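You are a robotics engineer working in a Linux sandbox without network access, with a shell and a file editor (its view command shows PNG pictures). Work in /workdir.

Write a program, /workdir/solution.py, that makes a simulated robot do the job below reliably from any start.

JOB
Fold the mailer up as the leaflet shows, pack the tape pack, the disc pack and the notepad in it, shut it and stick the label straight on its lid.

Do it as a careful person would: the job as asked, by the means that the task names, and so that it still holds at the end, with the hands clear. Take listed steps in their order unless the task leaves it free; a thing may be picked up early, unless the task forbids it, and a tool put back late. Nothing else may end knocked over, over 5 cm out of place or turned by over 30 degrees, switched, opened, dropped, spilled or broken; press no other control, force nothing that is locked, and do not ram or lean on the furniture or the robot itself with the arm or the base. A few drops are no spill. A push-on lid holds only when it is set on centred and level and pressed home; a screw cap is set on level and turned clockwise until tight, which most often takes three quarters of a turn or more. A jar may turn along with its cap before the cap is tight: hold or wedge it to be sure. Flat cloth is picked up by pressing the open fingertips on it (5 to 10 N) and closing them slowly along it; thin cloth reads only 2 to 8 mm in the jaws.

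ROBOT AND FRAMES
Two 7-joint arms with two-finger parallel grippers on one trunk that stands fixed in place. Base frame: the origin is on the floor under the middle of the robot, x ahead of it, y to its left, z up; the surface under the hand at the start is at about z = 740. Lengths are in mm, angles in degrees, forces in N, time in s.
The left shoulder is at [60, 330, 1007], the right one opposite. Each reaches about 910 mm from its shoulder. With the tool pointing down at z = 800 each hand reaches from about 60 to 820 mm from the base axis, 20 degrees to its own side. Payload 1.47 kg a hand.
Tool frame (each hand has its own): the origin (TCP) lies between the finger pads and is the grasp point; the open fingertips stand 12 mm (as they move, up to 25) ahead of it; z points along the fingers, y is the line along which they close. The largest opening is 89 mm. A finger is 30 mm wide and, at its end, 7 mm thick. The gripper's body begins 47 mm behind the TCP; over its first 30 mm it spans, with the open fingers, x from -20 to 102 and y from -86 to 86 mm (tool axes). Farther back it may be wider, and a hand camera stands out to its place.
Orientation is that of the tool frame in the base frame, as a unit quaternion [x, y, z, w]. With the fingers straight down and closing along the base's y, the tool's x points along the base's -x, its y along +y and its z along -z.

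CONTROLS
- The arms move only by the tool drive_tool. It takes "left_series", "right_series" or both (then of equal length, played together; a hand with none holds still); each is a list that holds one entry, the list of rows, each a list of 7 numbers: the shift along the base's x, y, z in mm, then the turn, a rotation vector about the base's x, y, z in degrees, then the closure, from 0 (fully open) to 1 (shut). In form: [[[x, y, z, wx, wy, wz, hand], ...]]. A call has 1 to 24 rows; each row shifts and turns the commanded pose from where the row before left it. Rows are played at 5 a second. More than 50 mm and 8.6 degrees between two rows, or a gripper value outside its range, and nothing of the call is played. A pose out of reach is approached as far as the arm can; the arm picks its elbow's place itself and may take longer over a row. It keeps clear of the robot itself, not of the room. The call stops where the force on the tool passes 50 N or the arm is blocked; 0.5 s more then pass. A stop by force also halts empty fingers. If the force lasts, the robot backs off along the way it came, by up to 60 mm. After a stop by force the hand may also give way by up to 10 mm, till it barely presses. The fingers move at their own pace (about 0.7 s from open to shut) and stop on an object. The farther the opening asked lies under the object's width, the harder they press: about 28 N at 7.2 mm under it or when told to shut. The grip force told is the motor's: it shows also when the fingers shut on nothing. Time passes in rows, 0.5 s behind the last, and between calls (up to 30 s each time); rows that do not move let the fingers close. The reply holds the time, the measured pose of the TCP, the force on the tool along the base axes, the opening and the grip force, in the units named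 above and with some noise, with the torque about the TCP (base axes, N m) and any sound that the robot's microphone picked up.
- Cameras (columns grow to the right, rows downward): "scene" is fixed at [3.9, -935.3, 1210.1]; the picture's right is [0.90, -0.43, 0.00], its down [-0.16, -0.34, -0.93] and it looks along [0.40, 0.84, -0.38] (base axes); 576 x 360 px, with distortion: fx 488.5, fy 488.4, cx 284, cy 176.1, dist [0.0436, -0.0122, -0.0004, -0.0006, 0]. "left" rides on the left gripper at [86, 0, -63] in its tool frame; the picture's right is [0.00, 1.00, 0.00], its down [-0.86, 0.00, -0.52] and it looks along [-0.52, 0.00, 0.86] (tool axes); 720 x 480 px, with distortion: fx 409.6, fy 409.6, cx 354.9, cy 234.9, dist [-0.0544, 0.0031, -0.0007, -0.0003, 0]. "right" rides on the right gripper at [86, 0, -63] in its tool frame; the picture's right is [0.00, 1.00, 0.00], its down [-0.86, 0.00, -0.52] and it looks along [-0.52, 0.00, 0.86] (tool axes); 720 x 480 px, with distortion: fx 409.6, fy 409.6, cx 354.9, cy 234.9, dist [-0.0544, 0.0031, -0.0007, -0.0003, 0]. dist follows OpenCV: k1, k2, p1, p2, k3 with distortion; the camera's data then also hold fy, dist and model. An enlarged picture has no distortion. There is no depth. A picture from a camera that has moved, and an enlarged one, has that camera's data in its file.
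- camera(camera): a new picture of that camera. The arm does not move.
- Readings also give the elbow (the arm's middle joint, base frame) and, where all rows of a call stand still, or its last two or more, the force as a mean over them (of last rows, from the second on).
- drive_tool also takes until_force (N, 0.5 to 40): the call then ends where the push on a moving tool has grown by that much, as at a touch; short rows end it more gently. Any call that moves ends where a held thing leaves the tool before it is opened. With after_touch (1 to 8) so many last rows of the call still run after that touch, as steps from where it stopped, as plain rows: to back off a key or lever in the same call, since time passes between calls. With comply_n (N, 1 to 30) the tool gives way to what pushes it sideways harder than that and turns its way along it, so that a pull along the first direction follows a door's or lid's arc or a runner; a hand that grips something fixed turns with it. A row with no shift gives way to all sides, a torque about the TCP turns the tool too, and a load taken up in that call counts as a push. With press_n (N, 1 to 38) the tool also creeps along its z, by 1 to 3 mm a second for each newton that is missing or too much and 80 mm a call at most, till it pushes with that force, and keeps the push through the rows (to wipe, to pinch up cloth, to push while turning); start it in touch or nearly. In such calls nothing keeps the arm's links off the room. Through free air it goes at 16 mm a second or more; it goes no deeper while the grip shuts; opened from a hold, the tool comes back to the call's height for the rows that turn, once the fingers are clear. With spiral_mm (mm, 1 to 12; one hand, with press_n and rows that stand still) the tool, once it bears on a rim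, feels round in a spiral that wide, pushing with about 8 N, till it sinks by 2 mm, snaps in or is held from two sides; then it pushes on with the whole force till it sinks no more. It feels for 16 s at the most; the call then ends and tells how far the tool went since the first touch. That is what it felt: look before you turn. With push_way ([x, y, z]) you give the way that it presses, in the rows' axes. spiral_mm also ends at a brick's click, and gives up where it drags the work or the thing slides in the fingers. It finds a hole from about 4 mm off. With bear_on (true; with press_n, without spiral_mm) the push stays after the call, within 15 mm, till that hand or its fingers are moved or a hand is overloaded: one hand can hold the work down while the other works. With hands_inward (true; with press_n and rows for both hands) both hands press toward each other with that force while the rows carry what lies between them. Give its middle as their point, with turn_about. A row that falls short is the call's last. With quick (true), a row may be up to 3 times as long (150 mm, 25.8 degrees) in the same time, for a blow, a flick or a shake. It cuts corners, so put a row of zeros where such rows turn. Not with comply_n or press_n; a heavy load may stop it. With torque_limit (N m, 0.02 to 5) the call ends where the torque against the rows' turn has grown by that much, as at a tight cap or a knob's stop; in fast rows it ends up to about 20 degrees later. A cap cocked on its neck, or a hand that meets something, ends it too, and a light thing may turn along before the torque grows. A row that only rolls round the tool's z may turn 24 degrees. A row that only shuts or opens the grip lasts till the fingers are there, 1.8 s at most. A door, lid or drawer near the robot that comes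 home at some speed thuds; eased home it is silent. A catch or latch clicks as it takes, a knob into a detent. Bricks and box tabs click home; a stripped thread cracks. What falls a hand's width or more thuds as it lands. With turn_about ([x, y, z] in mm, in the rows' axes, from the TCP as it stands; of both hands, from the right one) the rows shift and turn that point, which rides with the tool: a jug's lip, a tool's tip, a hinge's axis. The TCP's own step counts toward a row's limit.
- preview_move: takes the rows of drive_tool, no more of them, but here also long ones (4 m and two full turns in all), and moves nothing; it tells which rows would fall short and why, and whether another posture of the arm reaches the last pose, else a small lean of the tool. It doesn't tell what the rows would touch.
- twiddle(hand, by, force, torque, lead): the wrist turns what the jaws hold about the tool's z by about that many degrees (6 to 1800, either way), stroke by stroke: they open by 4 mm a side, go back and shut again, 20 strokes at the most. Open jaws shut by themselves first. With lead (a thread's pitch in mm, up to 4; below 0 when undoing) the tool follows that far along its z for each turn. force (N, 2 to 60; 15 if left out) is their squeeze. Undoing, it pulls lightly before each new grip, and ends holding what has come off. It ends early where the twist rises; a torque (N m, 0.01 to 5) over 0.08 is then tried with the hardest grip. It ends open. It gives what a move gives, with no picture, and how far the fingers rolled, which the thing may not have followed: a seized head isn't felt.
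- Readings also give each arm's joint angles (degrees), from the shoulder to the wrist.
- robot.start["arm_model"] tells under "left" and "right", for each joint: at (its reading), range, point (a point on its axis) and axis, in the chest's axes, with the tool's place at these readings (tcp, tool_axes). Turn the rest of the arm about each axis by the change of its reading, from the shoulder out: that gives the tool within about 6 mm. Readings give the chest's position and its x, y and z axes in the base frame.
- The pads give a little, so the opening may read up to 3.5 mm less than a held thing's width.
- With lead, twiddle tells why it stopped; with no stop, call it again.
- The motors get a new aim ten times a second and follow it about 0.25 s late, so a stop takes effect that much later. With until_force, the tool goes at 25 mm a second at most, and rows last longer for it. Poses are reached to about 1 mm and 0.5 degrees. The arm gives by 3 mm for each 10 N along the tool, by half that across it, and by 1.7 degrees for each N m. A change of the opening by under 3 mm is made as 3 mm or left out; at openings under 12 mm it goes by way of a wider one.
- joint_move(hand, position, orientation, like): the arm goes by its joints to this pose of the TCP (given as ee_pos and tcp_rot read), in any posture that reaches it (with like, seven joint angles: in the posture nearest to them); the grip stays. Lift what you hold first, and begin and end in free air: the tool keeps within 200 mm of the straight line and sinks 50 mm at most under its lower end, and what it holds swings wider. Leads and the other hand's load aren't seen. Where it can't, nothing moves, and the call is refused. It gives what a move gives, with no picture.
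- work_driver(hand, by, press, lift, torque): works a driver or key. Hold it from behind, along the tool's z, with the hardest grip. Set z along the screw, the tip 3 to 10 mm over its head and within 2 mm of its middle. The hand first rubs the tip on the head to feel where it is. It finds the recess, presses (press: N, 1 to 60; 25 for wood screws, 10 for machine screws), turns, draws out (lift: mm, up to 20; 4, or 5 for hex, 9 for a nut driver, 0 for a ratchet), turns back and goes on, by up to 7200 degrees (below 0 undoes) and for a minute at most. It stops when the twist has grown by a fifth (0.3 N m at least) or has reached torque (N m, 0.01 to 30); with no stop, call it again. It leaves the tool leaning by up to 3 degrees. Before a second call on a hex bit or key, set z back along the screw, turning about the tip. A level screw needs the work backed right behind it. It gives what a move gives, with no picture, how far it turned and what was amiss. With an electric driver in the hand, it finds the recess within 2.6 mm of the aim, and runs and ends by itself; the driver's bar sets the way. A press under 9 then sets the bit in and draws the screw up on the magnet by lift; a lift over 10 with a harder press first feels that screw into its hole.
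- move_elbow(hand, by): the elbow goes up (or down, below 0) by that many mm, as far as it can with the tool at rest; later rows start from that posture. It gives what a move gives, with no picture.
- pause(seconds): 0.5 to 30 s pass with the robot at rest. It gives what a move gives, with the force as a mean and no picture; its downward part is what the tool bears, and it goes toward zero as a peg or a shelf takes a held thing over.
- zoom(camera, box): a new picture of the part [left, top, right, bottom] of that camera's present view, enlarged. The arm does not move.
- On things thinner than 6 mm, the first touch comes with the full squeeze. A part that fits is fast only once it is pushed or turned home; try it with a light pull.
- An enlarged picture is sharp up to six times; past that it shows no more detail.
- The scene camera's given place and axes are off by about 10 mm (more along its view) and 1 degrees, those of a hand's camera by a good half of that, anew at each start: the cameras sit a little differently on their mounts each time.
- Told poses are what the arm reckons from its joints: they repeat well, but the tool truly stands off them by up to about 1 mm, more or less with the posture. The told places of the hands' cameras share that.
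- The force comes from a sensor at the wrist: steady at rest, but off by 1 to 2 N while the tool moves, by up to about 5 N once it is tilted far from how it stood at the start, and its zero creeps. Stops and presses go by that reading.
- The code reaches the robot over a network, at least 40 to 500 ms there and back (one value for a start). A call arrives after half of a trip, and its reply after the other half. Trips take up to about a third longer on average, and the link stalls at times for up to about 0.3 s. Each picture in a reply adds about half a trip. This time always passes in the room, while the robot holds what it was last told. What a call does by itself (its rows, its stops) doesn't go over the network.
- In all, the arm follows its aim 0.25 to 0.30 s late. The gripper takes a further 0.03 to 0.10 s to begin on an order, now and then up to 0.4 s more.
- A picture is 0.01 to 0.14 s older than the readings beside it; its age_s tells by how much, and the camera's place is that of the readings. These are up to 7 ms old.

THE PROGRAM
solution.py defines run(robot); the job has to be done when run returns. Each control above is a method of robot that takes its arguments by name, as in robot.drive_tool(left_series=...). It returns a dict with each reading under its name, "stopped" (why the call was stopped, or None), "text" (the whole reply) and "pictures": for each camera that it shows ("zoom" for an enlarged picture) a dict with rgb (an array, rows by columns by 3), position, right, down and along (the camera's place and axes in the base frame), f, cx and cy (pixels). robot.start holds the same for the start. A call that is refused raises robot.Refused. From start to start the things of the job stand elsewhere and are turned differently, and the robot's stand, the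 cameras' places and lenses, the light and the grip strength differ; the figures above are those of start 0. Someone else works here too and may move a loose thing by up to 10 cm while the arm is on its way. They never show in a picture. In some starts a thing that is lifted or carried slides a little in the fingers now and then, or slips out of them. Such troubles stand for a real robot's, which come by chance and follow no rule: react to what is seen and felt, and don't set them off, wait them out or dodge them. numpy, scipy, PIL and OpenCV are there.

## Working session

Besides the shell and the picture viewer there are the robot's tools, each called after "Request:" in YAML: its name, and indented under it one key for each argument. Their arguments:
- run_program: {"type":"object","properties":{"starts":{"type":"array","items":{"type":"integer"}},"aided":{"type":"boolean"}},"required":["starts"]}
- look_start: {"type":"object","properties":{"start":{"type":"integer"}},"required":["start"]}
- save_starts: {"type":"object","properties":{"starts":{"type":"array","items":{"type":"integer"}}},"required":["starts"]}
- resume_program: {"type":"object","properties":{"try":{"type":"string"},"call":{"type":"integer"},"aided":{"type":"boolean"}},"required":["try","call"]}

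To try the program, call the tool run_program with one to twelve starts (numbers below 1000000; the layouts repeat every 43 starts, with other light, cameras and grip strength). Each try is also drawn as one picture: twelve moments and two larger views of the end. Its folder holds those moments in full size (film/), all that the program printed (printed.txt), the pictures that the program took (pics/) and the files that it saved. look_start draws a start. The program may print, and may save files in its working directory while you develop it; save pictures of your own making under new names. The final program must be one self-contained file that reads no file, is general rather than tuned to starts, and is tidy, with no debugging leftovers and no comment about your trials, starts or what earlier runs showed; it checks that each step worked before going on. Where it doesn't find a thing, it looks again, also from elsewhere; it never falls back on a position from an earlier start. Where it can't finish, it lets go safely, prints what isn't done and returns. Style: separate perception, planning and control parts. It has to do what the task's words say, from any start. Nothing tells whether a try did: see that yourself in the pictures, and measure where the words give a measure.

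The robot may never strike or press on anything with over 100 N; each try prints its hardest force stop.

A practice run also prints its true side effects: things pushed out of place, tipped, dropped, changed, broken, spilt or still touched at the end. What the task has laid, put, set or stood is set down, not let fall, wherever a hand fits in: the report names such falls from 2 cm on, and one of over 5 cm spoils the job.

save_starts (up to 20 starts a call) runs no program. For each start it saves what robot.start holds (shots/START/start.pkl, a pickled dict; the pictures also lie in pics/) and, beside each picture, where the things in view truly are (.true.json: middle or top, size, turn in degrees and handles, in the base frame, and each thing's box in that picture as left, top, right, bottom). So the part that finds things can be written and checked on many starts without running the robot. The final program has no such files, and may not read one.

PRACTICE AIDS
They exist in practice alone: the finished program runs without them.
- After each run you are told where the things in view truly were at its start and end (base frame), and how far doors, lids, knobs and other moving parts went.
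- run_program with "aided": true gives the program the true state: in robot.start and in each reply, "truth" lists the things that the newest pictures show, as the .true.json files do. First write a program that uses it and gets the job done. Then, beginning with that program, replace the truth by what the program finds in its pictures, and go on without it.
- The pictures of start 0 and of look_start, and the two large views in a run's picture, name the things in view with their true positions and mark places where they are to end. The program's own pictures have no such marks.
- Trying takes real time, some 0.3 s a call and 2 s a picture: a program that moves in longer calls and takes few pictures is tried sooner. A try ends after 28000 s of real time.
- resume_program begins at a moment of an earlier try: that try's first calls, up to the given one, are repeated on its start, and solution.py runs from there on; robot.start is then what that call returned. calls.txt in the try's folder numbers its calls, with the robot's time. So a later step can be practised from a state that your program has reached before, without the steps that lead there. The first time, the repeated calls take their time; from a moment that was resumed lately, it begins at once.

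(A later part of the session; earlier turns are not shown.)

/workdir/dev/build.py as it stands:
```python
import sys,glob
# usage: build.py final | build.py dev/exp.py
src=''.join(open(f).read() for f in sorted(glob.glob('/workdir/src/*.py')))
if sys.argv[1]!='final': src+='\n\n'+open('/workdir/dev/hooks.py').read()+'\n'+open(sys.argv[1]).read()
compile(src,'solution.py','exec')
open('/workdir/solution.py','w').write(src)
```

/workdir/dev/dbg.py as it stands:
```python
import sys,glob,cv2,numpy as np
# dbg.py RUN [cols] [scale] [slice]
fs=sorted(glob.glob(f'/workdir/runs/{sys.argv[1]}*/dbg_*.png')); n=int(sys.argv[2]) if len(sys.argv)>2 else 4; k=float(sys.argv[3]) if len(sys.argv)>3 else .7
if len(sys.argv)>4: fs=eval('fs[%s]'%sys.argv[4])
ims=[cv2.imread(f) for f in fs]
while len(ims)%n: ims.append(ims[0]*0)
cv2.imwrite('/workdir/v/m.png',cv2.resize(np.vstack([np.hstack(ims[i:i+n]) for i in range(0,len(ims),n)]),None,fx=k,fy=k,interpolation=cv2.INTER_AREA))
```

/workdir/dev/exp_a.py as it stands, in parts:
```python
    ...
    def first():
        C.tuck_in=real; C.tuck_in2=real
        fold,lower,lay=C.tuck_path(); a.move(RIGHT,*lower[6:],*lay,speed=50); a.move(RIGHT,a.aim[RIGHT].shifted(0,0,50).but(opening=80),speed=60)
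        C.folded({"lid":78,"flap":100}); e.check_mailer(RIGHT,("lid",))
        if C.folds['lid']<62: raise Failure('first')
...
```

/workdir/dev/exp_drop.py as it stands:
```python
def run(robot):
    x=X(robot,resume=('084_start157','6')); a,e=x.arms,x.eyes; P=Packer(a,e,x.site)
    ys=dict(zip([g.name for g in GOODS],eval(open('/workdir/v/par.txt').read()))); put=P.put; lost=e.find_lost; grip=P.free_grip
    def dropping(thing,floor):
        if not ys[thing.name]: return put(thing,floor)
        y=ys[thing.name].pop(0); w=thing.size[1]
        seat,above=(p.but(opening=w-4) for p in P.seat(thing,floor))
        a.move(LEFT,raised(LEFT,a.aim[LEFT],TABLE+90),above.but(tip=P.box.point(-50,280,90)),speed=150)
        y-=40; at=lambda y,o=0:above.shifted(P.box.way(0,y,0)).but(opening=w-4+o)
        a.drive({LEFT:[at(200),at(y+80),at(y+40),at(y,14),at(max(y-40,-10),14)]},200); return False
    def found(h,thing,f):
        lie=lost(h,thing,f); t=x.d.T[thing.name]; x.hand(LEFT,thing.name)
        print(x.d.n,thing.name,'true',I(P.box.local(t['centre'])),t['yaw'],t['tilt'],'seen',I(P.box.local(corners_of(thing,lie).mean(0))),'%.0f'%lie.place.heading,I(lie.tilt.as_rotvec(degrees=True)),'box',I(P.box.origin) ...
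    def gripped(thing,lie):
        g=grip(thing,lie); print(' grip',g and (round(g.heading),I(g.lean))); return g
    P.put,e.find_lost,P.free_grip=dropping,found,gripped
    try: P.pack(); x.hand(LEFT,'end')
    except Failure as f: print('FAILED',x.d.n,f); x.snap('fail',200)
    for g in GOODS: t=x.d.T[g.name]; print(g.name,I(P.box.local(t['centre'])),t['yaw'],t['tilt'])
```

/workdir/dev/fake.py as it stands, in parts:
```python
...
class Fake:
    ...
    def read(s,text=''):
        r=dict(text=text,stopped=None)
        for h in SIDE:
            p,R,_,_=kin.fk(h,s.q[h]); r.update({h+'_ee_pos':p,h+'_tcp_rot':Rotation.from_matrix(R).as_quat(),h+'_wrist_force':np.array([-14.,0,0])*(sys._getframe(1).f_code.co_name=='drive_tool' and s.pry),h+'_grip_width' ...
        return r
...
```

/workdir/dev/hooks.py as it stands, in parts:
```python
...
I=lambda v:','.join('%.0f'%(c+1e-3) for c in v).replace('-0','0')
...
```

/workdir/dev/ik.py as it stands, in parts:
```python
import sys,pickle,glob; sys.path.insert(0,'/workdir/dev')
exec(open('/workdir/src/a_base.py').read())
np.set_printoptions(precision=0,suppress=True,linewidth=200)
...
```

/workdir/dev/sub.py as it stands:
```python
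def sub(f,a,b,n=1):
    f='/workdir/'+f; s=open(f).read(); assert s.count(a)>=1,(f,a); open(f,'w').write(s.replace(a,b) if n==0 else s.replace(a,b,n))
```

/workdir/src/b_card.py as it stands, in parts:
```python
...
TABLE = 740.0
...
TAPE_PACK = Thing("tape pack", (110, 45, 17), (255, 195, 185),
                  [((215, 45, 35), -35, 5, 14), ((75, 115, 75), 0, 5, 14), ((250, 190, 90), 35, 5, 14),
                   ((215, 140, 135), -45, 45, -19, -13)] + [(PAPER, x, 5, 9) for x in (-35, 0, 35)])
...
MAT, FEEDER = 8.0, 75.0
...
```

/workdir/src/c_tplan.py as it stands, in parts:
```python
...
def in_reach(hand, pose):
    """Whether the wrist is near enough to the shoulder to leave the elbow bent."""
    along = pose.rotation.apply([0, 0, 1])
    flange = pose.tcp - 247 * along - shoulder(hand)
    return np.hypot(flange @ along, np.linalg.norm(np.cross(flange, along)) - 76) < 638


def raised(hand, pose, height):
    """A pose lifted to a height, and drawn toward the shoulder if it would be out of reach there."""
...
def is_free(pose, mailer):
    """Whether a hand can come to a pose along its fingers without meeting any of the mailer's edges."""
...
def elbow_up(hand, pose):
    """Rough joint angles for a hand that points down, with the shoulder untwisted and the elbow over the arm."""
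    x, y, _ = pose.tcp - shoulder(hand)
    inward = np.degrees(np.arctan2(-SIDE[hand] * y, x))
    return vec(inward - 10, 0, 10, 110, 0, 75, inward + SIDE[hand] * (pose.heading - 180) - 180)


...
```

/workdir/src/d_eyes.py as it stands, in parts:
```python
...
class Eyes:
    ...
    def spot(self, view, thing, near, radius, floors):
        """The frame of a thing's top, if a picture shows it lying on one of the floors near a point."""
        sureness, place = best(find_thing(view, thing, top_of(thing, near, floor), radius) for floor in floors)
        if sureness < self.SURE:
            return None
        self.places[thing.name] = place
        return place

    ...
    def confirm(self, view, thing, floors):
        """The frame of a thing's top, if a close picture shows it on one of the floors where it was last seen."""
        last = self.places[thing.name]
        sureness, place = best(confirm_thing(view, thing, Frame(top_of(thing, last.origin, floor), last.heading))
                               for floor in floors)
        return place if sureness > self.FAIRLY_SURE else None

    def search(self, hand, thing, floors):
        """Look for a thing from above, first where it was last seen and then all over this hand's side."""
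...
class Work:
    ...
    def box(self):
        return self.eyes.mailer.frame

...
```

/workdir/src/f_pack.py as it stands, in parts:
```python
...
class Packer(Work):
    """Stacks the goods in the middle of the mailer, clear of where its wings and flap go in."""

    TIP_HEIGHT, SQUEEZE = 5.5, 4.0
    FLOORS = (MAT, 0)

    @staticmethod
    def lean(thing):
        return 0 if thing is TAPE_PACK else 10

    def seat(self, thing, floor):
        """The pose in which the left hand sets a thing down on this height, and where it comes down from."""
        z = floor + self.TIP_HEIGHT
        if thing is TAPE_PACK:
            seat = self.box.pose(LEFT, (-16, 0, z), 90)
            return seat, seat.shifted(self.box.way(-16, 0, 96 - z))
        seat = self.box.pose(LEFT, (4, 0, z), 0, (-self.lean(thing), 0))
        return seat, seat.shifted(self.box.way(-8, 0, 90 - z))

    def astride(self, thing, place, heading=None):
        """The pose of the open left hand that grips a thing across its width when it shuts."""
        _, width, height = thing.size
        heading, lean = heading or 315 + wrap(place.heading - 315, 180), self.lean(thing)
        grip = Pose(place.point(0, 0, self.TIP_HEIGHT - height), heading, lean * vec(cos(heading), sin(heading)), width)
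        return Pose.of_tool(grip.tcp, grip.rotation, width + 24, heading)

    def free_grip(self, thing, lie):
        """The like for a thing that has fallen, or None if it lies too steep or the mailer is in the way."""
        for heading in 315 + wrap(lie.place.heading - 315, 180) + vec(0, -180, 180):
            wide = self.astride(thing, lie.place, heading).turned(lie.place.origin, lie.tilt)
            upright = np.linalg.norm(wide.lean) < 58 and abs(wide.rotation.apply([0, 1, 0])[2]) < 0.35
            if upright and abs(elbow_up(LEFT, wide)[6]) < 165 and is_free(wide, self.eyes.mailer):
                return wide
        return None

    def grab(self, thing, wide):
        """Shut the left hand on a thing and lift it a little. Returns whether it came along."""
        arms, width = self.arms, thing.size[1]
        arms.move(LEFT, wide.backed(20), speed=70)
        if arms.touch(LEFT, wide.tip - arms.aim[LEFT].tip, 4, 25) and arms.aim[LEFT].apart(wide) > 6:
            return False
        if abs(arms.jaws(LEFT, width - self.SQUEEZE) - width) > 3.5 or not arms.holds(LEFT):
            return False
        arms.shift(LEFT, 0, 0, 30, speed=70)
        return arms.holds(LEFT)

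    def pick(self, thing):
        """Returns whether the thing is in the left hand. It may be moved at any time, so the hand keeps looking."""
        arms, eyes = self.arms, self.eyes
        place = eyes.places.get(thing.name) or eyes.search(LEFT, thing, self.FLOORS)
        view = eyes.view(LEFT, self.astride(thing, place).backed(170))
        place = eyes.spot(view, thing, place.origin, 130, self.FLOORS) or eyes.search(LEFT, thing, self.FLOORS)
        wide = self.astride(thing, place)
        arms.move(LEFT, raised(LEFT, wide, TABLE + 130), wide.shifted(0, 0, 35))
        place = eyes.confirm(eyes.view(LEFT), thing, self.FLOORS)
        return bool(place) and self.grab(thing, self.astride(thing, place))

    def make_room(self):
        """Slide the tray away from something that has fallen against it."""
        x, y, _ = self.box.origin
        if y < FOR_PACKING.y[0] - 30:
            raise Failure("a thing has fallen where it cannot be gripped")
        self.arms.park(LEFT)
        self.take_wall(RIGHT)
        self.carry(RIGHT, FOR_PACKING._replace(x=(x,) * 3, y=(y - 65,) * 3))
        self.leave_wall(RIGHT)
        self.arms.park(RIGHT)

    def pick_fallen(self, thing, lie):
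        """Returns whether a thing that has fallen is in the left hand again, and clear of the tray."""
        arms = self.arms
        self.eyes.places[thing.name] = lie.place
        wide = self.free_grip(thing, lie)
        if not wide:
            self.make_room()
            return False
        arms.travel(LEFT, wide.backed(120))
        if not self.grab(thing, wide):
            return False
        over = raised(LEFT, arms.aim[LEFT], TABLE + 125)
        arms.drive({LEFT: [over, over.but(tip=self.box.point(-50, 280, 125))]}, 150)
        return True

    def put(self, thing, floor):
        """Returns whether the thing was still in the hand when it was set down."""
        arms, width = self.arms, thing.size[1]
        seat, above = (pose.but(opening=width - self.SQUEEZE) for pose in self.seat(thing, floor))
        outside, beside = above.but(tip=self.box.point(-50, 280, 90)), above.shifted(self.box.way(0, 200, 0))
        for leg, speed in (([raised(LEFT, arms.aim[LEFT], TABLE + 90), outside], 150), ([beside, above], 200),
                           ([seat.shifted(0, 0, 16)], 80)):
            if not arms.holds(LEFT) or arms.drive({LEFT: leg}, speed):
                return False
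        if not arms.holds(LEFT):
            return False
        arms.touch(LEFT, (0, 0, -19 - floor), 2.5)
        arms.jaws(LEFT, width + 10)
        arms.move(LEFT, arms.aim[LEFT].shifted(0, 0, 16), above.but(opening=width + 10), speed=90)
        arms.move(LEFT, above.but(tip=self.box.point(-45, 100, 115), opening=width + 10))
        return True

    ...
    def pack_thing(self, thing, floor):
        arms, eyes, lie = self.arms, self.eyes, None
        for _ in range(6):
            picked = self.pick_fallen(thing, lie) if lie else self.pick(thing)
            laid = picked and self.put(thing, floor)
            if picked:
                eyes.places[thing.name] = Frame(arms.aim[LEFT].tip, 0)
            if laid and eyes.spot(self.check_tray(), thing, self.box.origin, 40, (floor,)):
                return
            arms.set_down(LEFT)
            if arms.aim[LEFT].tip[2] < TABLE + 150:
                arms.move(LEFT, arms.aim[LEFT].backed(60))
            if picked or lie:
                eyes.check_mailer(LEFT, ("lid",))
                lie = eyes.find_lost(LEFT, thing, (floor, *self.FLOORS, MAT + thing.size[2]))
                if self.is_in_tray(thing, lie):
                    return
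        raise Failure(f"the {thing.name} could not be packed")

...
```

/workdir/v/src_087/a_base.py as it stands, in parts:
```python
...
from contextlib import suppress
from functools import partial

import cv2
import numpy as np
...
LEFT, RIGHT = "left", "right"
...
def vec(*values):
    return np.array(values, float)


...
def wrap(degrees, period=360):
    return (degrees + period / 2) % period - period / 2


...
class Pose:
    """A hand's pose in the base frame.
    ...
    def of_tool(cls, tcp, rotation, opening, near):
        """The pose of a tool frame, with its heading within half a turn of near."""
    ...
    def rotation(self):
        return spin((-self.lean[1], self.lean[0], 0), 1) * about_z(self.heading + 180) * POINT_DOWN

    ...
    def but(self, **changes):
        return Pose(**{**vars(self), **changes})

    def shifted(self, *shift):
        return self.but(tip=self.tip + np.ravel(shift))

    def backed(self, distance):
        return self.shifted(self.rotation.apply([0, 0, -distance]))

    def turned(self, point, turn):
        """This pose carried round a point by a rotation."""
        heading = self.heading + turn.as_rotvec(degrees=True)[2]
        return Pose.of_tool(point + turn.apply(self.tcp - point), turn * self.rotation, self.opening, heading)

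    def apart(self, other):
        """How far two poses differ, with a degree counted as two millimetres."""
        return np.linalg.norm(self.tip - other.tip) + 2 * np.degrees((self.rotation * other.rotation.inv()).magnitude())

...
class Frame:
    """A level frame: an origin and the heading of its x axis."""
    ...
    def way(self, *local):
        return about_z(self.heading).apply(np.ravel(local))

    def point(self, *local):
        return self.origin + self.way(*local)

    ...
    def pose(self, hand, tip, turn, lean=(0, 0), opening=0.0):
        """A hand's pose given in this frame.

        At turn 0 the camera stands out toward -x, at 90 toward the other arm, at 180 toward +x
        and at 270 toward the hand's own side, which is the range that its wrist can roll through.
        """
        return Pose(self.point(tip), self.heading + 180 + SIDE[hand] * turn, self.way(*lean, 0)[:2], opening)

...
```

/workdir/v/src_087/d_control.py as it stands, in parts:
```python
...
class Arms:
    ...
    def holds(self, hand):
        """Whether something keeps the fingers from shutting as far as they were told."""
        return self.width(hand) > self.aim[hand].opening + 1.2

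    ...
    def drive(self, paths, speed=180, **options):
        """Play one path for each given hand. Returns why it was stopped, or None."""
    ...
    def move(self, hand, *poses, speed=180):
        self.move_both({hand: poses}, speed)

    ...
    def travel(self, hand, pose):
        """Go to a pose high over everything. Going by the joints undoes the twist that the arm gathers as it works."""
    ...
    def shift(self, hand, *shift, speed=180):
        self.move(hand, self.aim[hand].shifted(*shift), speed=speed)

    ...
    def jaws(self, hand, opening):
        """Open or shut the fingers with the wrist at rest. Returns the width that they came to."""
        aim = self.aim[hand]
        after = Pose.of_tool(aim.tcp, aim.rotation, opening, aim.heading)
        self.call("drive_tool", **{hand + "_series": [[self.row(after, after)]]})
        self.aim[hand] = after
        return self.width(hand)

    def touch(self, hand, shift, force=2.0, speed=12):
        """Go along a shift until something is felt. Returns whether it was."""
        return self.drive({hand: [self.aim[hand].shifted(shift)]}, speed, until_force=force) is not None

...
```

View /workdir/v/m.png

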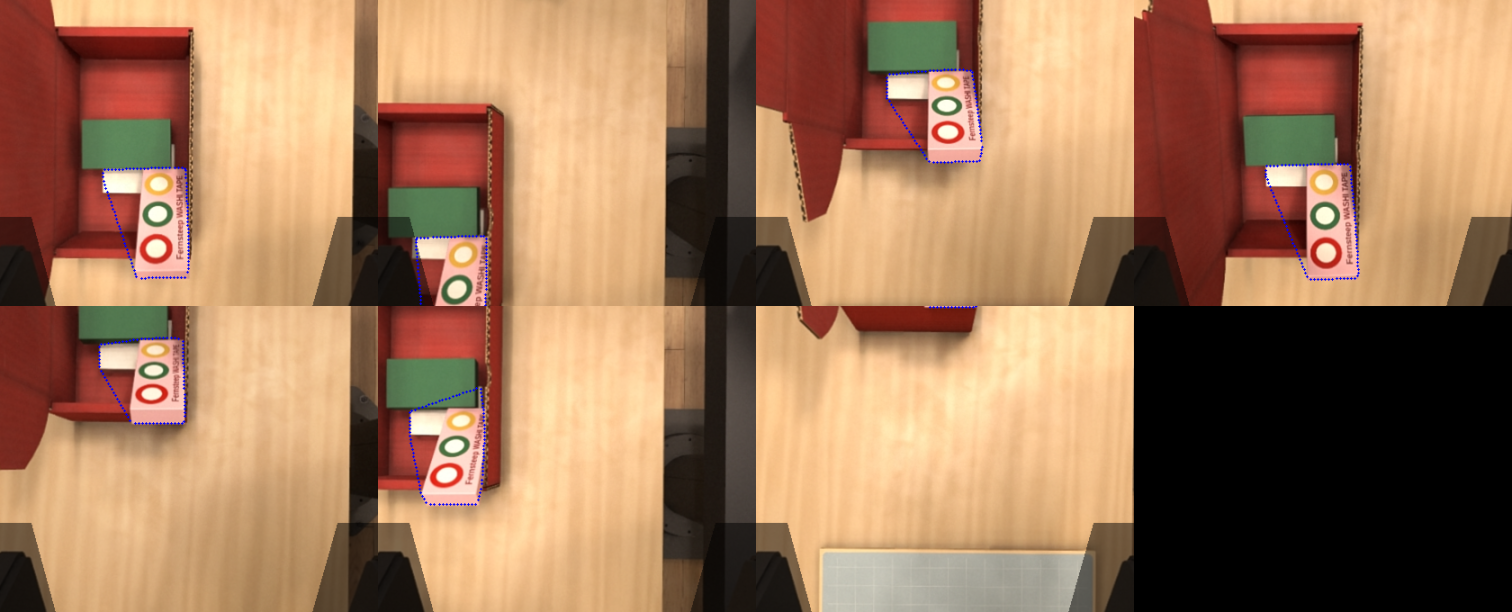

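```bash
cd /workdir; cat > v/e.py <<'E'
exec(open('dev/sub.py').read())
sub('src/a_base.py','''from functools import partial
''','''from functools import partial
from itertools import product
''')
sub('src/f_pack.py','''    FLOORS = (MAT, 0)

''','''    FLOORS = (MAT, 0)
    overhang = 0.0

''')
sub('src/f_pack.py','''            seat = self.box.pose(LEFT, (-16, 0, z), 90)''','''            seat = self.box.pose(LEFT, (-16, self.overhang, z), 90)''')
sub('src/f_pack.py','''        """The like for a thing that has fallen, or None if it lies too steep or the mailer is in the way."""
        for heading in 315 + wrap(lie.place.heading - 315, 180) + vec(0, -180, 180):
            wide = self.astride(thing, lie.place, heading).turned(lie.place.origin, lie.tilt)
''','''        """The like for a thing that has fallen, or None if it lies too steep or the mailer is in the way.

        The long tape pack may lean on a wall, and is then taken by its upper end.
        """
        place, usual = lie.place, 315 + wrap(lie.place.heading - 315, 180)
        for along, heading in product((0, 40, -40) if thing is TAPE_PACK else (0,), (usual, usual - 180, usual + 180)):
            wide = self.astride(thing, place, heading).shifted(place.way(along, 0, 0)).turned(place.origin, lie.tilt)
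''')
sub('src/f_pack.py','''    def grab(self, thing, wide):
        """Shut the left hand on a thing and lift it a little. Returns whether it came along."""
        arms, width = self.arms, thing.size[1]
''','''    def grab(self, thing, place, wide):
        """Shut the left hand on a thing and lift it a little. Returns whether it came along."""
        arms, width = self.arms, thing.size[1]
        self.overhang = (place.origin - wide.tip) @ wide.rotation.apply([1, 0, 0])
''')
sub('src/f_pack.py','self.grab(thing, self.astride(thing, place))','self.grab(thing, place, self.astride(thing, place))')
sub('src/f_pack.py','self.grab(thing, wide):','self.grab(thing, lie.place, wide):')
E
python3 v/e.py; awk 'length>120' src/*.py; echo "([],[],[85,118,100])" > v/par.txt; python3 dev/build.py dev/exp_drop.py
```

```text
(no output)
```

Request:
resume_program:
  try: "084_start157"
  call: 216
  aided: true

```text
start 157: the program ran to its end; ended at 590 s after 73 calls; force stops 0; side effects: tape pack was let fall 5 cm into its place; picture: runs/090_start157/film.png
truly, at the start (base frame, mm): mailer middle [394.0, -74.0, 741.0], turned -119.0 degrees; tape pack middle [323.0, 288.0, 756.0], turned -87.0 degrees; mailer inside top [398.0, -76.0, 743.0], turned -119.0 degrees; disc pack middle [423.0, 289.0, 756.0], turned -94.0 degrees; notepad middle [523.0, 289.0, 756.0], turned -85.0 degrees; label middle [345.0, -400.0, 815.0], turned -110.0 degrees; mailer back wall middle [480.0, -122.0, 741.0], turned to -0.0 degrees (shut 90.0, open 0.0); mailer right back ear middle [417.0, -233.0, 741.0], turned to 0.0 degrees (shut 90.0, open 0.0); mailer lid middle [565.0, -168.0, 741.0], turned to -0.0 degrees (shut 90.0, open 0.0); mailer right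 outer wall middle [327.0, -197.0, 741.0], turned to 0.0 degrees (shut 90.0, open 0.0); mailer right lid wing middle [507.0, -273.0, 741.0], turned to 0.0 degrees (shut 90.0, open 0.0); mailer left back ear middle [541.0, -9.0, 741.0], turned to 0.0 degrees (shut 90.0, open 0.0); mailer right wall top middle [308.0, -232.0, 741.0], turned to 0.0 degrees (shut 90.0, open 0.0); mailer front wall middle [309.0, -27.0, 741.0], turned to 0.0 degrees (shut 90.0, open 0.0); mailer left outer wall middle [462.0, 48.0, 741.0], turned to 0.0 degrees (shut 90.0, open 0.0); mailer left lid wing middle [622.0, -64.0, 741.0], turned to 0.0 degrees (shut 90.0, open 0.0)
truly, at the end (base frame, mm): mailer middle [471.0, -72.0, 741.0], turned -90.0 degrees; tape pack middle [436.0, -2.0, 793.0], turned -90.0 degrees; mailer inside top [475.0, -72.0, 743.0], turned -90.0 degrees; disc pack middle [476.0, -72.0, 768.0], turned -179.0 degrees; notepad middle [475.0, -73.0, 751.0], turned -179.0 degrees; label middle [345.0, -400.0, 815.0], turned -110.0 degrees; mailer tuck flap middle [534.0, -72.0, 967.0], turned to -0.0 degrees (shut 90.0, open 0.0); mailer lid middle [534.0, -72.0, 874.0], turned to -0.4 degrees (shut 90.0, open 0.0); mailer left lid wing middle [533.0, 48.0, 875.0], turned to 1.3 degrees (shut 90.0, open 0.0); mailer left wall top middle [471.0, 28.0, 815.0], turned to 89.0 degrees (shut 90.0, open 0.0); mailer front wall middle [409.0, -72.0, 778.0], turned to 89.3 degrees (shut 90.0, open 0.0); mailer right lid wing middle [534.0, -191.0, 875.0], turned to -0.8 degrees (shut 90.0, open 0.0); mailer right wall top middle [472.0, -172.0, 814.0], turned to 91.5 degrees (shut 90.0, open 0.0); mailer left front ear middle [437.0, 28.0, 777.0], turned to 89.5 degrees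 (shut 90.0, open 0.0); mailer left outer wall middle [471.0, 31.0, 778.0], turned to 89.6 degrees (shut 90.0, open 0.0); mailer right front ear middle [437.0, -172.0, 777.0], turned to 89.5 degrees (shut 90.0, open 0.0)
truly, parts that move: mailer back wall turns from 90 (shut) to 0 (open) degrees: -0 at the start, -0 to 89.8 on the way, 89.8 at the end; mailer right back ear turns from 90 (shut) to 0 (open) degrees: 0 at the start, 0 to 89.6 on the way, 89.6 at the end; mailer lid turns from 90 (shut) to 0 (open) degrees: -0 at the start, -0.4 to -0 on the way, -0.4 at the end; mailer right outer wall turns from 90 (shut) to 0 (open) degrees: 0 at the start, 0 to 89.6 on the way, 89.6 at the end; mailer right lid wing turns from 90 (shut) to 0 (open) degrees: 0 at the start, -0.8 to 0 on the way, -0.8 at the end; mailer left back ear turns from 90 (shut) to 0 (open) degrees: 0 at the start, 0 to 0 on the way, 0 at the end; mailer right wall top turns from 90 (shut) to 0 (open) degrees: 0 at the start, 0 to 91.5 on the way, 91.5 at the end; mailer front wall turns from 90 (shut) to 0 (open) degrees: 0 at the start, 0 to 89.3 on the way, 89.3 at the end
285 tape pack true -33,71,53 -90.0 55 seen -34,72,54 92 55,4,0 box 470,-73,740 in False
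 grip (452, '4,-55')
FAILED 288 a move was out of reach
notepad 5,0,11 -179.0 0
disc pack 6,1,28 -179.0 0
tape pack -33,71,53 -90.0 55
```

```bash
cd /workdir; tail -8 runs/090*/log.txt | cut -c1-220; tail -3 runs/090*/calls.txt | cut -c1-600
```

```text
279 found L(-132,-20,300)F(-1,0,1)w88.8g0 E(43,332,1304)J(39,-13,10,126,31,47,-59)  
281 found L(-132,-19,311)F(-1,0,1)w88.8g0 E(41,334,1304)J(39,-13,10,125,31,48,-58)  
282 found* L(-31,148,310)F(-1,0,1)w88.8g0 E(31,327,1303)J(10,-15,9,124,35,65,-84)  
283 found L(-31,150,301)F(-1,0,1)w88.8g0 E(32,327,1303)J(10,-15,9,125,36,64,-85)  
286 pick_fallen L(-31,150,310)F(-1,0,1)w88.8g0 E(31,327,1303)J(10,-15,9,124,35,65,-85)  
287 pick_fallen* L(-97,63,314)F(-1,1,1)w88.8g0 E(180,111,1169)J(60,47,4,42,-33,140,141)  
   >> 288 left hand out of reach, approached as far as the arm can: row 2 (row 2: the arm is stretched; short by 13.0 mm and 0.0 degrees)
288 pick_fallen L(-76,46,258)F(-1,0,1)w80.8g0 E(194,79,1094)J(63,63,-5,23,-30,141,135)  
287 588.5 s joint_move
288 590.1 s drive_tool
289 590.3 s zoom
```

```bash
cd /workdir; cat > v/e.py <<'E'
s=open('src/f_pack.py').read()
s='''

# ---------------------------------------------------------------- planning: how the goods are held

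# A hold: how far from a thing's middle the fingers are, and how far the wrist leans, both toward the camera's side.
Hold = namedtuple("Hold", "along lean")
TIP_HEIGHT = 5.5


def possible_holds(thing):
    """The usual hold first. The long tape pack may have fallen against a wall, and is then taken askew or by an end."""
    if thing is TAPE_PACK:
        return [Hold(along, lean) for lean in (0, -30) for along in (0, -40, 40)]
    return [Hold(0, 10)]


def gripping(thing, place, hold):
    """The pose of the left hand shut across a thing's width, with its camera toward the x of the thing's place."""
    _, width, height = thing.size
    return Pose(place.point(hold.along, 0, TIP_HEIGHT - height), place.heading, place.way(hold.lean, 0, 0)[:2], width)


def astride(thing, place, hold=None, turn=0):
    """The pose of the open left hand that grips a thing when it shuts, with its wrist turned from the easiest way."""
    facing = Frame(place.origin, 315 + wrap(place.heading - 315, 180) + turn)
    grip = gripping(thing, facing, hold or possible_holds(thing)[0])
    return Pose.of_tool(grip.tcp, grip.rotation, grip.opening + 24, grip.heading)


def free_grip(thing, lie, mailer):
    """A hold on a fallen thing and the pose astride it, or None if it lies too steep or the mailer is in the way."""
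    for hold, turn in product(possible_holds(thing), (0, -180, 180)):
        wide = astride(thing, lie.place, hold, turn).turned(lie.place.origin, lie.tilt)
        upright = np.linalg.norm(wide.lean) < 50 and abs(wide.rotation.apply([0, 1, 0])[2]) < 0.35
        reached = in_reach(LEFT, wide.backed(130)) and abs(elbow_up(LEFT, wide)[6]) < 165
        if upright and reached and is_free(wide, mailer):
            return hold, wide
    return None


# ---------------------------------------------------------------- control: packing

class Packer(Work):
    """Stacks the goods in the middle of the mailer, clear of where its wings and flap go in."""

    SQUEEZE = 4.0
    FLOORS = (MAT, 0)

    def seat(self, thing, floor, hold):
        """The pose in which the left hand sets a thing down on this height, and where it comes down from."""
        x, heading, nearer, height = (-16, 270, 16, 96) if thing is TAPE_PACK else (4, 180, 8, 90)
        place = Frame(self.box.point(x, 0, floor + thing.size[2]), self.box.heading + heading)
        seat = gripping(thing, place, hold).but(opening=thing.size[1] - self.SQUEEZE)
        return seat, seat.shifted(self.box.way(-nearer, 0, height - floor - TIP_HEIGHT))

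    def grab(self, thing, wide):
        """Shut the left hand on a thing and lift it a little. Returns whether it came along."""
        arms, width = self.arms, thing.size[1]
        arms.move(LEFT, wide.backed(20), speed=70)
        if arms.touch(LEFT, wide.tip - arms.aim[LEFT].tip, 4, 25) and arms.aim[LEFT].apart(wide) > 6:
            return False
        if abs(arms.jaws(LEFT, width - self.SQUEEZE) - width) > 3.5 or not arms.holds(LEFT):
            return False
        arms.shift(LEFT, 0, 0, 30, speed=70)
        return arms.holds(LEFT)

    def pick(self, thing):
        """Returns the left hand's hold on a thing, or None. It may be moved at any time, so the hand keeps looking."""
        arms, eyes = self.arms, self.eyes
        place = eyes.places.get(thing.name) or eyes.search(LEFT, thing, self.FLOORS)
        view = eyes.view(LEFT, astride(thing, place).backed(170))
        place = eyes.spot(view, thing, place.origin, 130, self.FLOORS) or eyes.search(LEFT, thing, self.FLOORS)
        wide = astride(thing, place)
        arms.move(LEFT, raised(LEFT, wide, TABLE + 130), wide.shifted(0, 0, 35))
        place = eyes.confirm(eyes.view(LEFT), thing, self.FLOORS)
        return possible_holds(thing)[0] if place and self.grab(thing, astride(thing, place)) else None

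'''+s[s.index('    def make_room'):s.index('    def pick_fallen')]+'''    def pick_fallen(self, thing, lie):
        """Returns the left hand's hold on a thing that has fallen, or None. It takes it level and clear of the tray."""
        arms = self.arms
        self.eyes.places[thing.name] = lie.place
        grip = free_grip(thing, lie, self.eyes.mailer)
        if not grip:
            self.make_room()
            return None
        hold, wide = grip
        arms.travel(LEFT, wide.backed(120))
        if not self.grab(thing, wide):
            return None
        over = raised(LEFT, arms.aim[LEFT], TABLE + 125)
        level = over.turned(over.tip, lie.tilt.inv())
        arms.drive({LEFT: [over, level, level.but(tip=self.box.point(-50, 280, 125))]}, 150)
        return hold

    def put(self, thing, floor, hold):
        """Returns whether the thing was still in the hand when it was set down."""
        arms, width = self.arms, thing.size[1]
        seat, above = self.seat(thing, floor, hold)
'''+s[s.index('        outside, beside ='):]
s=s.replace('''            picked = self.pick_fallen(thing, lie) if lie else self.pick(thing)
            laid = picked and self.put(thing, floor)
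            if picked:
''','''            hold = self.pick_fallen(thing, lie) if lie else self.pick(thing)
            laid = hold and self.put(thing, floor, hold)
            if hold:
''').replace('if picked or lie:','if hold or lie:')
open('src/f_pack.py','w').write(s)
s=open('dev/exp_drop.py').read()
s=s.replace('; grip=P.free_grip','\n    global free_grip; grip=free_grip').replace('def dropping(thing,floor):','def dropping(thing,floor,hold):').replace('return put(thing,floor)','return put(thing,floor,hold)').replace('P.seat(thing,floor)','P.seat(thing,floor,hold)')
s=s.replace("def gripped(thing,lie):","def gripped(*r):").replace("g=grip(thing,lie); print(' grip',g and (round(g.heading),I(g.lean)))","g=grip(*r); print(' grip',g and (g[0],round(g[1].heading),I(g[1].lean)))").replace('P.free_grip=','free_grip=')
open('dev/exp_drop.py','w').write(s)
E
python3 v/e.py; awk 'length>120' src/*.py; echo "([],[],[85,118,100])" > v/par.txt; python3 dev/build.py dev/exp_drop.py; sed -n '/def put/,$p' src/f_pack.py
```

```text
    def put(self, thing, floor, hold):
        """Returns whether the thing was still in the hand when it was set down."""
        arms, width = self.arms, thing.size[1]
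        seat, above = self.seat(thing, floor, hold)
        outside, beside = above.but(tip=self.box.point(-50, 280, 90)), above.shifted(self.box.way(0, 200, 0))
        for leg, speed in (([raised(LEFT, arms.aim[LEFT], TABLE + 90), outside], 150), ([beside, above], 200),
                           ([seat.shifted(0, 0, 16)], 80)):
            if not arms.holds(LEFT) or arms.drive({LEFT: leg}, speed):
                return False
        if not arms.holds(LEFT):
            return False
        arms.touch(LEFT, (0, 0, -19 - floor), 2.5)
        arms.jaws(LEFT, width + 10)
        arms.move(LEFT, arms.aim[LEFT].shifted(0, 0, 16), above.but(opening=width + 10), speed=90)
        arms.move(LEFT, above.but(tip=self.box.point(-45, 100, 115), opening=width + 10))
        return True

    def is_in_tray(self, thing, lie):
        return (abs(self.box.local(corners_of(thing, lie))) < (HALF_DEPTH + 3, HALF_WIDTH - 4, WALL - 2)).all()

    def pack_thing(self, thing, floor):
        arms, eyes, lie = self.arms, self.eyes, None
        for _ in range(6):
            hold = self.pick_fallen(thing, lie) if lie else self.pick(thing)
            laid = hold and self.put(thing, floor, hold)
            if hold:
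                eyes.places[thing.name] = Frame(arms.aim[LEFT].tip, 0)
            if laid and eyes.spot(self.check_tray(), thing, self.box.origin, 40, (floor,)):
                return
            arms.set_down(LEFT)
            if arms.aim[LEFT].tip[2] < TABLE + 150:
                arms.move(LEFT, arms.aim[LEFT].backed(60))
            if hold or lie:
                eyes.check_mailer(LEFT, ("lid",))
                lie = eyes.find_lost(LEFT, thing, (floor, *self.FLOORS, MAT + thing.size[2]))
                if self.is_in_tray(thing, lie):
                    return
        raise Failure(f"the {thing.name} could not be packed")

    def pack(self):
        floor = CARD
        for thing in GOODS:
            self.pack_thing(thing, floor)
            floor += thing.size[2]
```

Request:
resume_program:
  try: "084_start157"
  call: 216
  aided: true

```text
start 157: the program ran to its end; ended at 871 s after 247 calls; force stops 0; side effects: none; picture: runs/091_start157/film.png
truly, at the start (base frame, mm): mailer middle [394.0, -74.0, 741.0], turned -119.0 degrees; tape pack middle [323.0, 288.0, 756.0], turned -87.0 degrees; mailer inside top [398.0, -76.0, 743.0], turned -119.0 degrees; disc pack middle [423.0, 289.0, 756.0], turned -94.0 degrees; notepad middle [523.0, 289.0, 756.0], turned -85.0 degrees; label middle [345.0, -400.0, 815.0], turned -110.0 degrees; mailer back wall middle [480.0, -122.0, 741.0], turned to -0.0 degrees (shut 90.0, open 0.0); mailer right back ear middle [417.0, -233.0, 741.0], turned to 0.0 degrees (shut 90.0, open 0.0); mailer lid middle [565.0, -168.0, 741.0], turned to -0.0 degrees (shut 90.0, open 0.0); mailer right outer wall middle [327.0, -197.0, 741.0], turned to 0.0 degrees (shut 90.0, open 0.0);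 mailer right lid wing middle [507.0, -273.0, 741.0], turned to 0.0 degrees (shut 90.0, open 0.0); mailer left back ear middle [541.0, -9.0, 741.0], turned to 0.0 degrees (shut 90.0, open 0.0); mailer right wall top middle [308.0, -232.0, 741.0], turned to 0.0 degrees (shut 90.0, open 0.0); mailer front wall middle [309.0, -27.0, 741.0], turned to 0.0 degrees (shut 90.0, open 0.0); mailer left outer wall middle [462.0, 48.0, 741.0], turned to 0.0 degrees (shut 90.0, open 0.0); mailer left lid wing middle [622.0, -64.0, 741.0], turned to 0.0 degrees (shut 90.0, open 0.0)
truly, at the end (base frame, mm): mailer middle [470.0, -203.0, 741.0], turned -90.0 degrees; tape pack middle [438.0, -121.0, 798.0], turned 90.0 degrees; mailer inside top [474.0, -203.0, 743.0], turned -90.0 degrees; disc pack middle [476.0, -205.0, 768.0], turned 2.0 degrees; notepad middle [474.0, -203.0, 751.0], turned -179.0 degrees; label middle [345.0, -400.0, 815.0], turned -110.0 degrees; mailer right lid wing middle [533.0, -322.0, 875.0], turned to -0.8 degrees (shut 90.0, open 0.0); mailer tuck flap middle [533.0, -202.0, 967.0], turned to -0.0 degrees (shut 90.0, open 0.0); mailer left lid wing middle [531.0, -83.0, 875.0], turned to 1.3 degrees (shut 90.0, open 0.0); mailer right wall top middle [470.0, -303.0, 815.0], turned to 90.0 degrees (shut 90.0, open 0.0); label feeder middle [380.0, -412.0, 777.0], turned -110.0 degrees; mailer lid middle [532.0, -202.0, 874.0], turned to -0.3 degrees (shut 90.0, open 0.0); mailer left wall top middle [469.0, -102.0, 815.0], turned to 89.0 degrees (shut 90.0, open 0.0); mailer right outer wall middle [471.0, -306.0, 778.0], turned to 89.6 degrees (shut 90.0, open 0.0); mailer right inner wall middle [470.0, -299.0, 779.0], turned to 89.4 degrees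 (shut 90.0, open 0.0); mailer right back ear middle [504.0, -303.0, 777.0], turned to 89.6 degrees (shut 90.0, open 0.0)
truly, parts that move: mailer back wall turns from 90 (shut) to 0 (open) degrees: -0 at the start, -0 to 89.8 on the way, 89.8 at the end; mailer right back ear turns from 90 (shut) to 0 (open) degrees: 0 at the start, 0 to 89.6 on the way, 89.6 at the end; mailer lid turns from 90 (shut) to 0 (open) degrees: -0 at the start, -0.3 to -0 on the way, -0.3 at the end; mailer right outer wall turns from 90 (shut) to 0 (open) degrees: 0 at the start, 0 to 89.9 on the way, 89.6 at the end; mailer right lid wing turns from 90 (shut) to 0 (open) degrees: 0 at the start, -0.8 to 0 on the way, -0.8 at the end; mailer left back ear turns from 90 (shut) to 0 (open) degrees: 0 at the start, 0 to 0 on the way, 0 at the end; mailer right wall top turns from 90 (shut) to 0 (open) degrees: 0 at the start, 0 to 91.8 on the way, 90 at the end; mailer front wall turns from 90 (shut) to 0 (open) degrees: 0 at the start, 0 to 89.4 on the way, 89.4 at the end
278 disc pack true -27,244,8 -180.0 0 seen -27,243,8 -0 0,0,0 box 470,-73,740 in False
 grip (Hold(along=0, lean=10), 360, '10,0')
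327 tape pack true -29,72,54 -85.0 58 seen -30,72,55 95 57,6,0 box 470,-73,740 in False
 grip (Hold(along=-40, lean=-30), 276, '4,-28')
355 tape pack true -31,127,53 -90.0 63 seen -32,122,57 86 -64,9,0 box 470,-72,740 in False
 grip (Hold(along=0, lean=-30), 445, '7,35')
384 tape pack true -31,80,57 90.0 67 seen -31,81,57 90 68,1,0 box 470,-74,740 in False
 grip (Hold(along=-40, lean=-30), 271, '1,-38')
410 tape pack true -29,83,58 90.0 74 seen -33,87,80 -95 70,1,0 box 469,-74,740 in False
 grip None
436 tape pack true -30,82,58 90.0 74 seen -1,87,87 -4 57,1,0 box 470,-138,740 in False
 grip None
462 tape pack true -30,82,58 90.0 74 seen 0,87,89 -184 59,0,0 box 469,-203,740 in False
FAILED 462 the tape pack could not be packed
notepad 5,0,11 -179.0 0
disc pack 7,-2,28 2.0 0
tape pack -30,82,58 90.0 74
```

```bash
cd /workdir; grep -E "^(26[0-9]|38[4-9]|39[0-9]) |>>" runs/091*/log.txt | sed 's/E(.*J([^)]*)//' | cut -c1-170 | tail -42; python3 dev/dbg.py 091 4 .6
```

```text
   >> 225 stopped in row 3 (left hand): the held thing left the tool; the commanded pose is now the measured one
   >> 260 heard: thud | stopped in row 5 (left hand): the held thing left the tool; the commanded pose is now the measured one
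260 put L(-4,156,91)F(-1,0,1)w46.4g0   
261 pack_thing L(-4,156,91)F(-1,1,1)w66.4g0   
262 pack_thing L(-15,155,154)F(-1,0,1)w66.4g0   
263 pack_thing L(-16,156,309)F(-1,1,0)w66.4g0   
264 pack_thing* L(10,114,317)F(-1,0,1)w66.4g0   
265 pack_thing L(10,114,325)F(-1,1,1)w88.8g0   
266 SEE pack_thing ag 0.98 err [1.2 0.6] -0.4 moved 0,0 lid -1/-0
267 found* L(-34,200,310)F(-1,0,1)w88.8g0   
268 found L(-34,200,301)F(-1,0,1)w88.8g0   
385 pick_fallen L(-30,167,310)F(-1,0,1)w88.8g0   
386 pick_fallen* L(-53,41,316)F(-1,0,1)w88.8g0   
387 pick_fallen L(-31,22,191)F(-1,0,1)w68.8g0   
388 grab L(-31,84,112)F(-1,0,1)w68.8g0   
389 grab L(-30,95,96)F(-1,0,1)w68.8g0   
390 grab L(-31,95,96)F(-1,0,1)w44.8g9   
391 grab L(-30,99,122)F(-1,0,1)w44.5g8   
   >> 392 stopped in row 6 (left hand): the held thing left the tool; the commanded pose is now the measured one
392 pick_fallen L(-30,97,125)F(-1,0,1)w41.3g0   
393 pack_thing L(-30,98,125)F(-1,0,1)w61.1g0   
394 pack_thing L(-31,94,189)F(-1,0,1)w61.1g0   
395 pack_thing L(-30,93,309)F(-1,0,0)w60.8g0   
396 pack_thing* L(11,114,316)F(-1,0,1)w61.1g0   
397 pack_thing L(10,114,324)F(-1,0,1)w88.8g0   
398 SEE pack_thing ag 0.96 err [1.7 0.8] -0.7 moved 0,0 lid -1/-0
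399 found* L(-60,142,310)F(-1,0,1)w88.8g0   M(2,1,1) -1 t0
```

View /workdir/v/m.png

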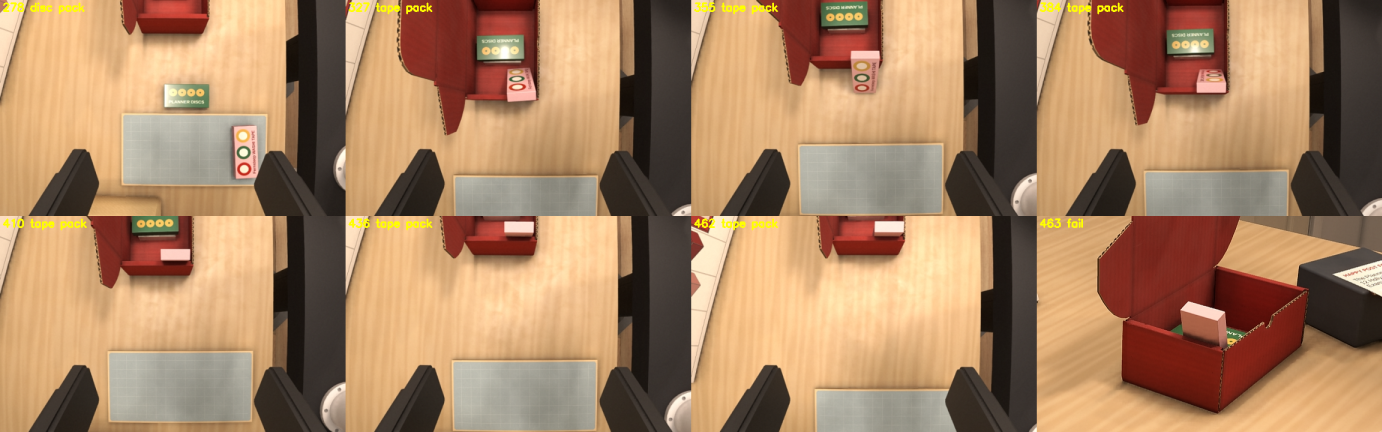

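```bash
cd /workdir; cat dev/exp.py; OMP_NUM_THREADS=1 OPENBLAS_NUM_THREADS=1 timeout 500 python3 dev/fake.py 2>&1 | cut -c1-150 | awk '{$1="";print}' | sort | uniq -c | sort -rn | head -12; python3 dev/build.py dev/exp.py
```

```text
def run(robot): X(robot).go()
      1  L sweep 2 29:136 3:131
      1  L sweep 1 4:147
      1  L sweep 1 22:132
      1  L sink 1 4:133
      1  L sink 1 16:26
      1  L miss 1 22:508
      1  L lim7 3 40:6 32:1 12:0
      1  L lim4 1 22:6
      1  L j4 3 40:4 36:1 32:0
      1  L j4 3 0:2 2:0 9:0
      1  L j4 1 21:0
      1  L j4 1 0:0
```

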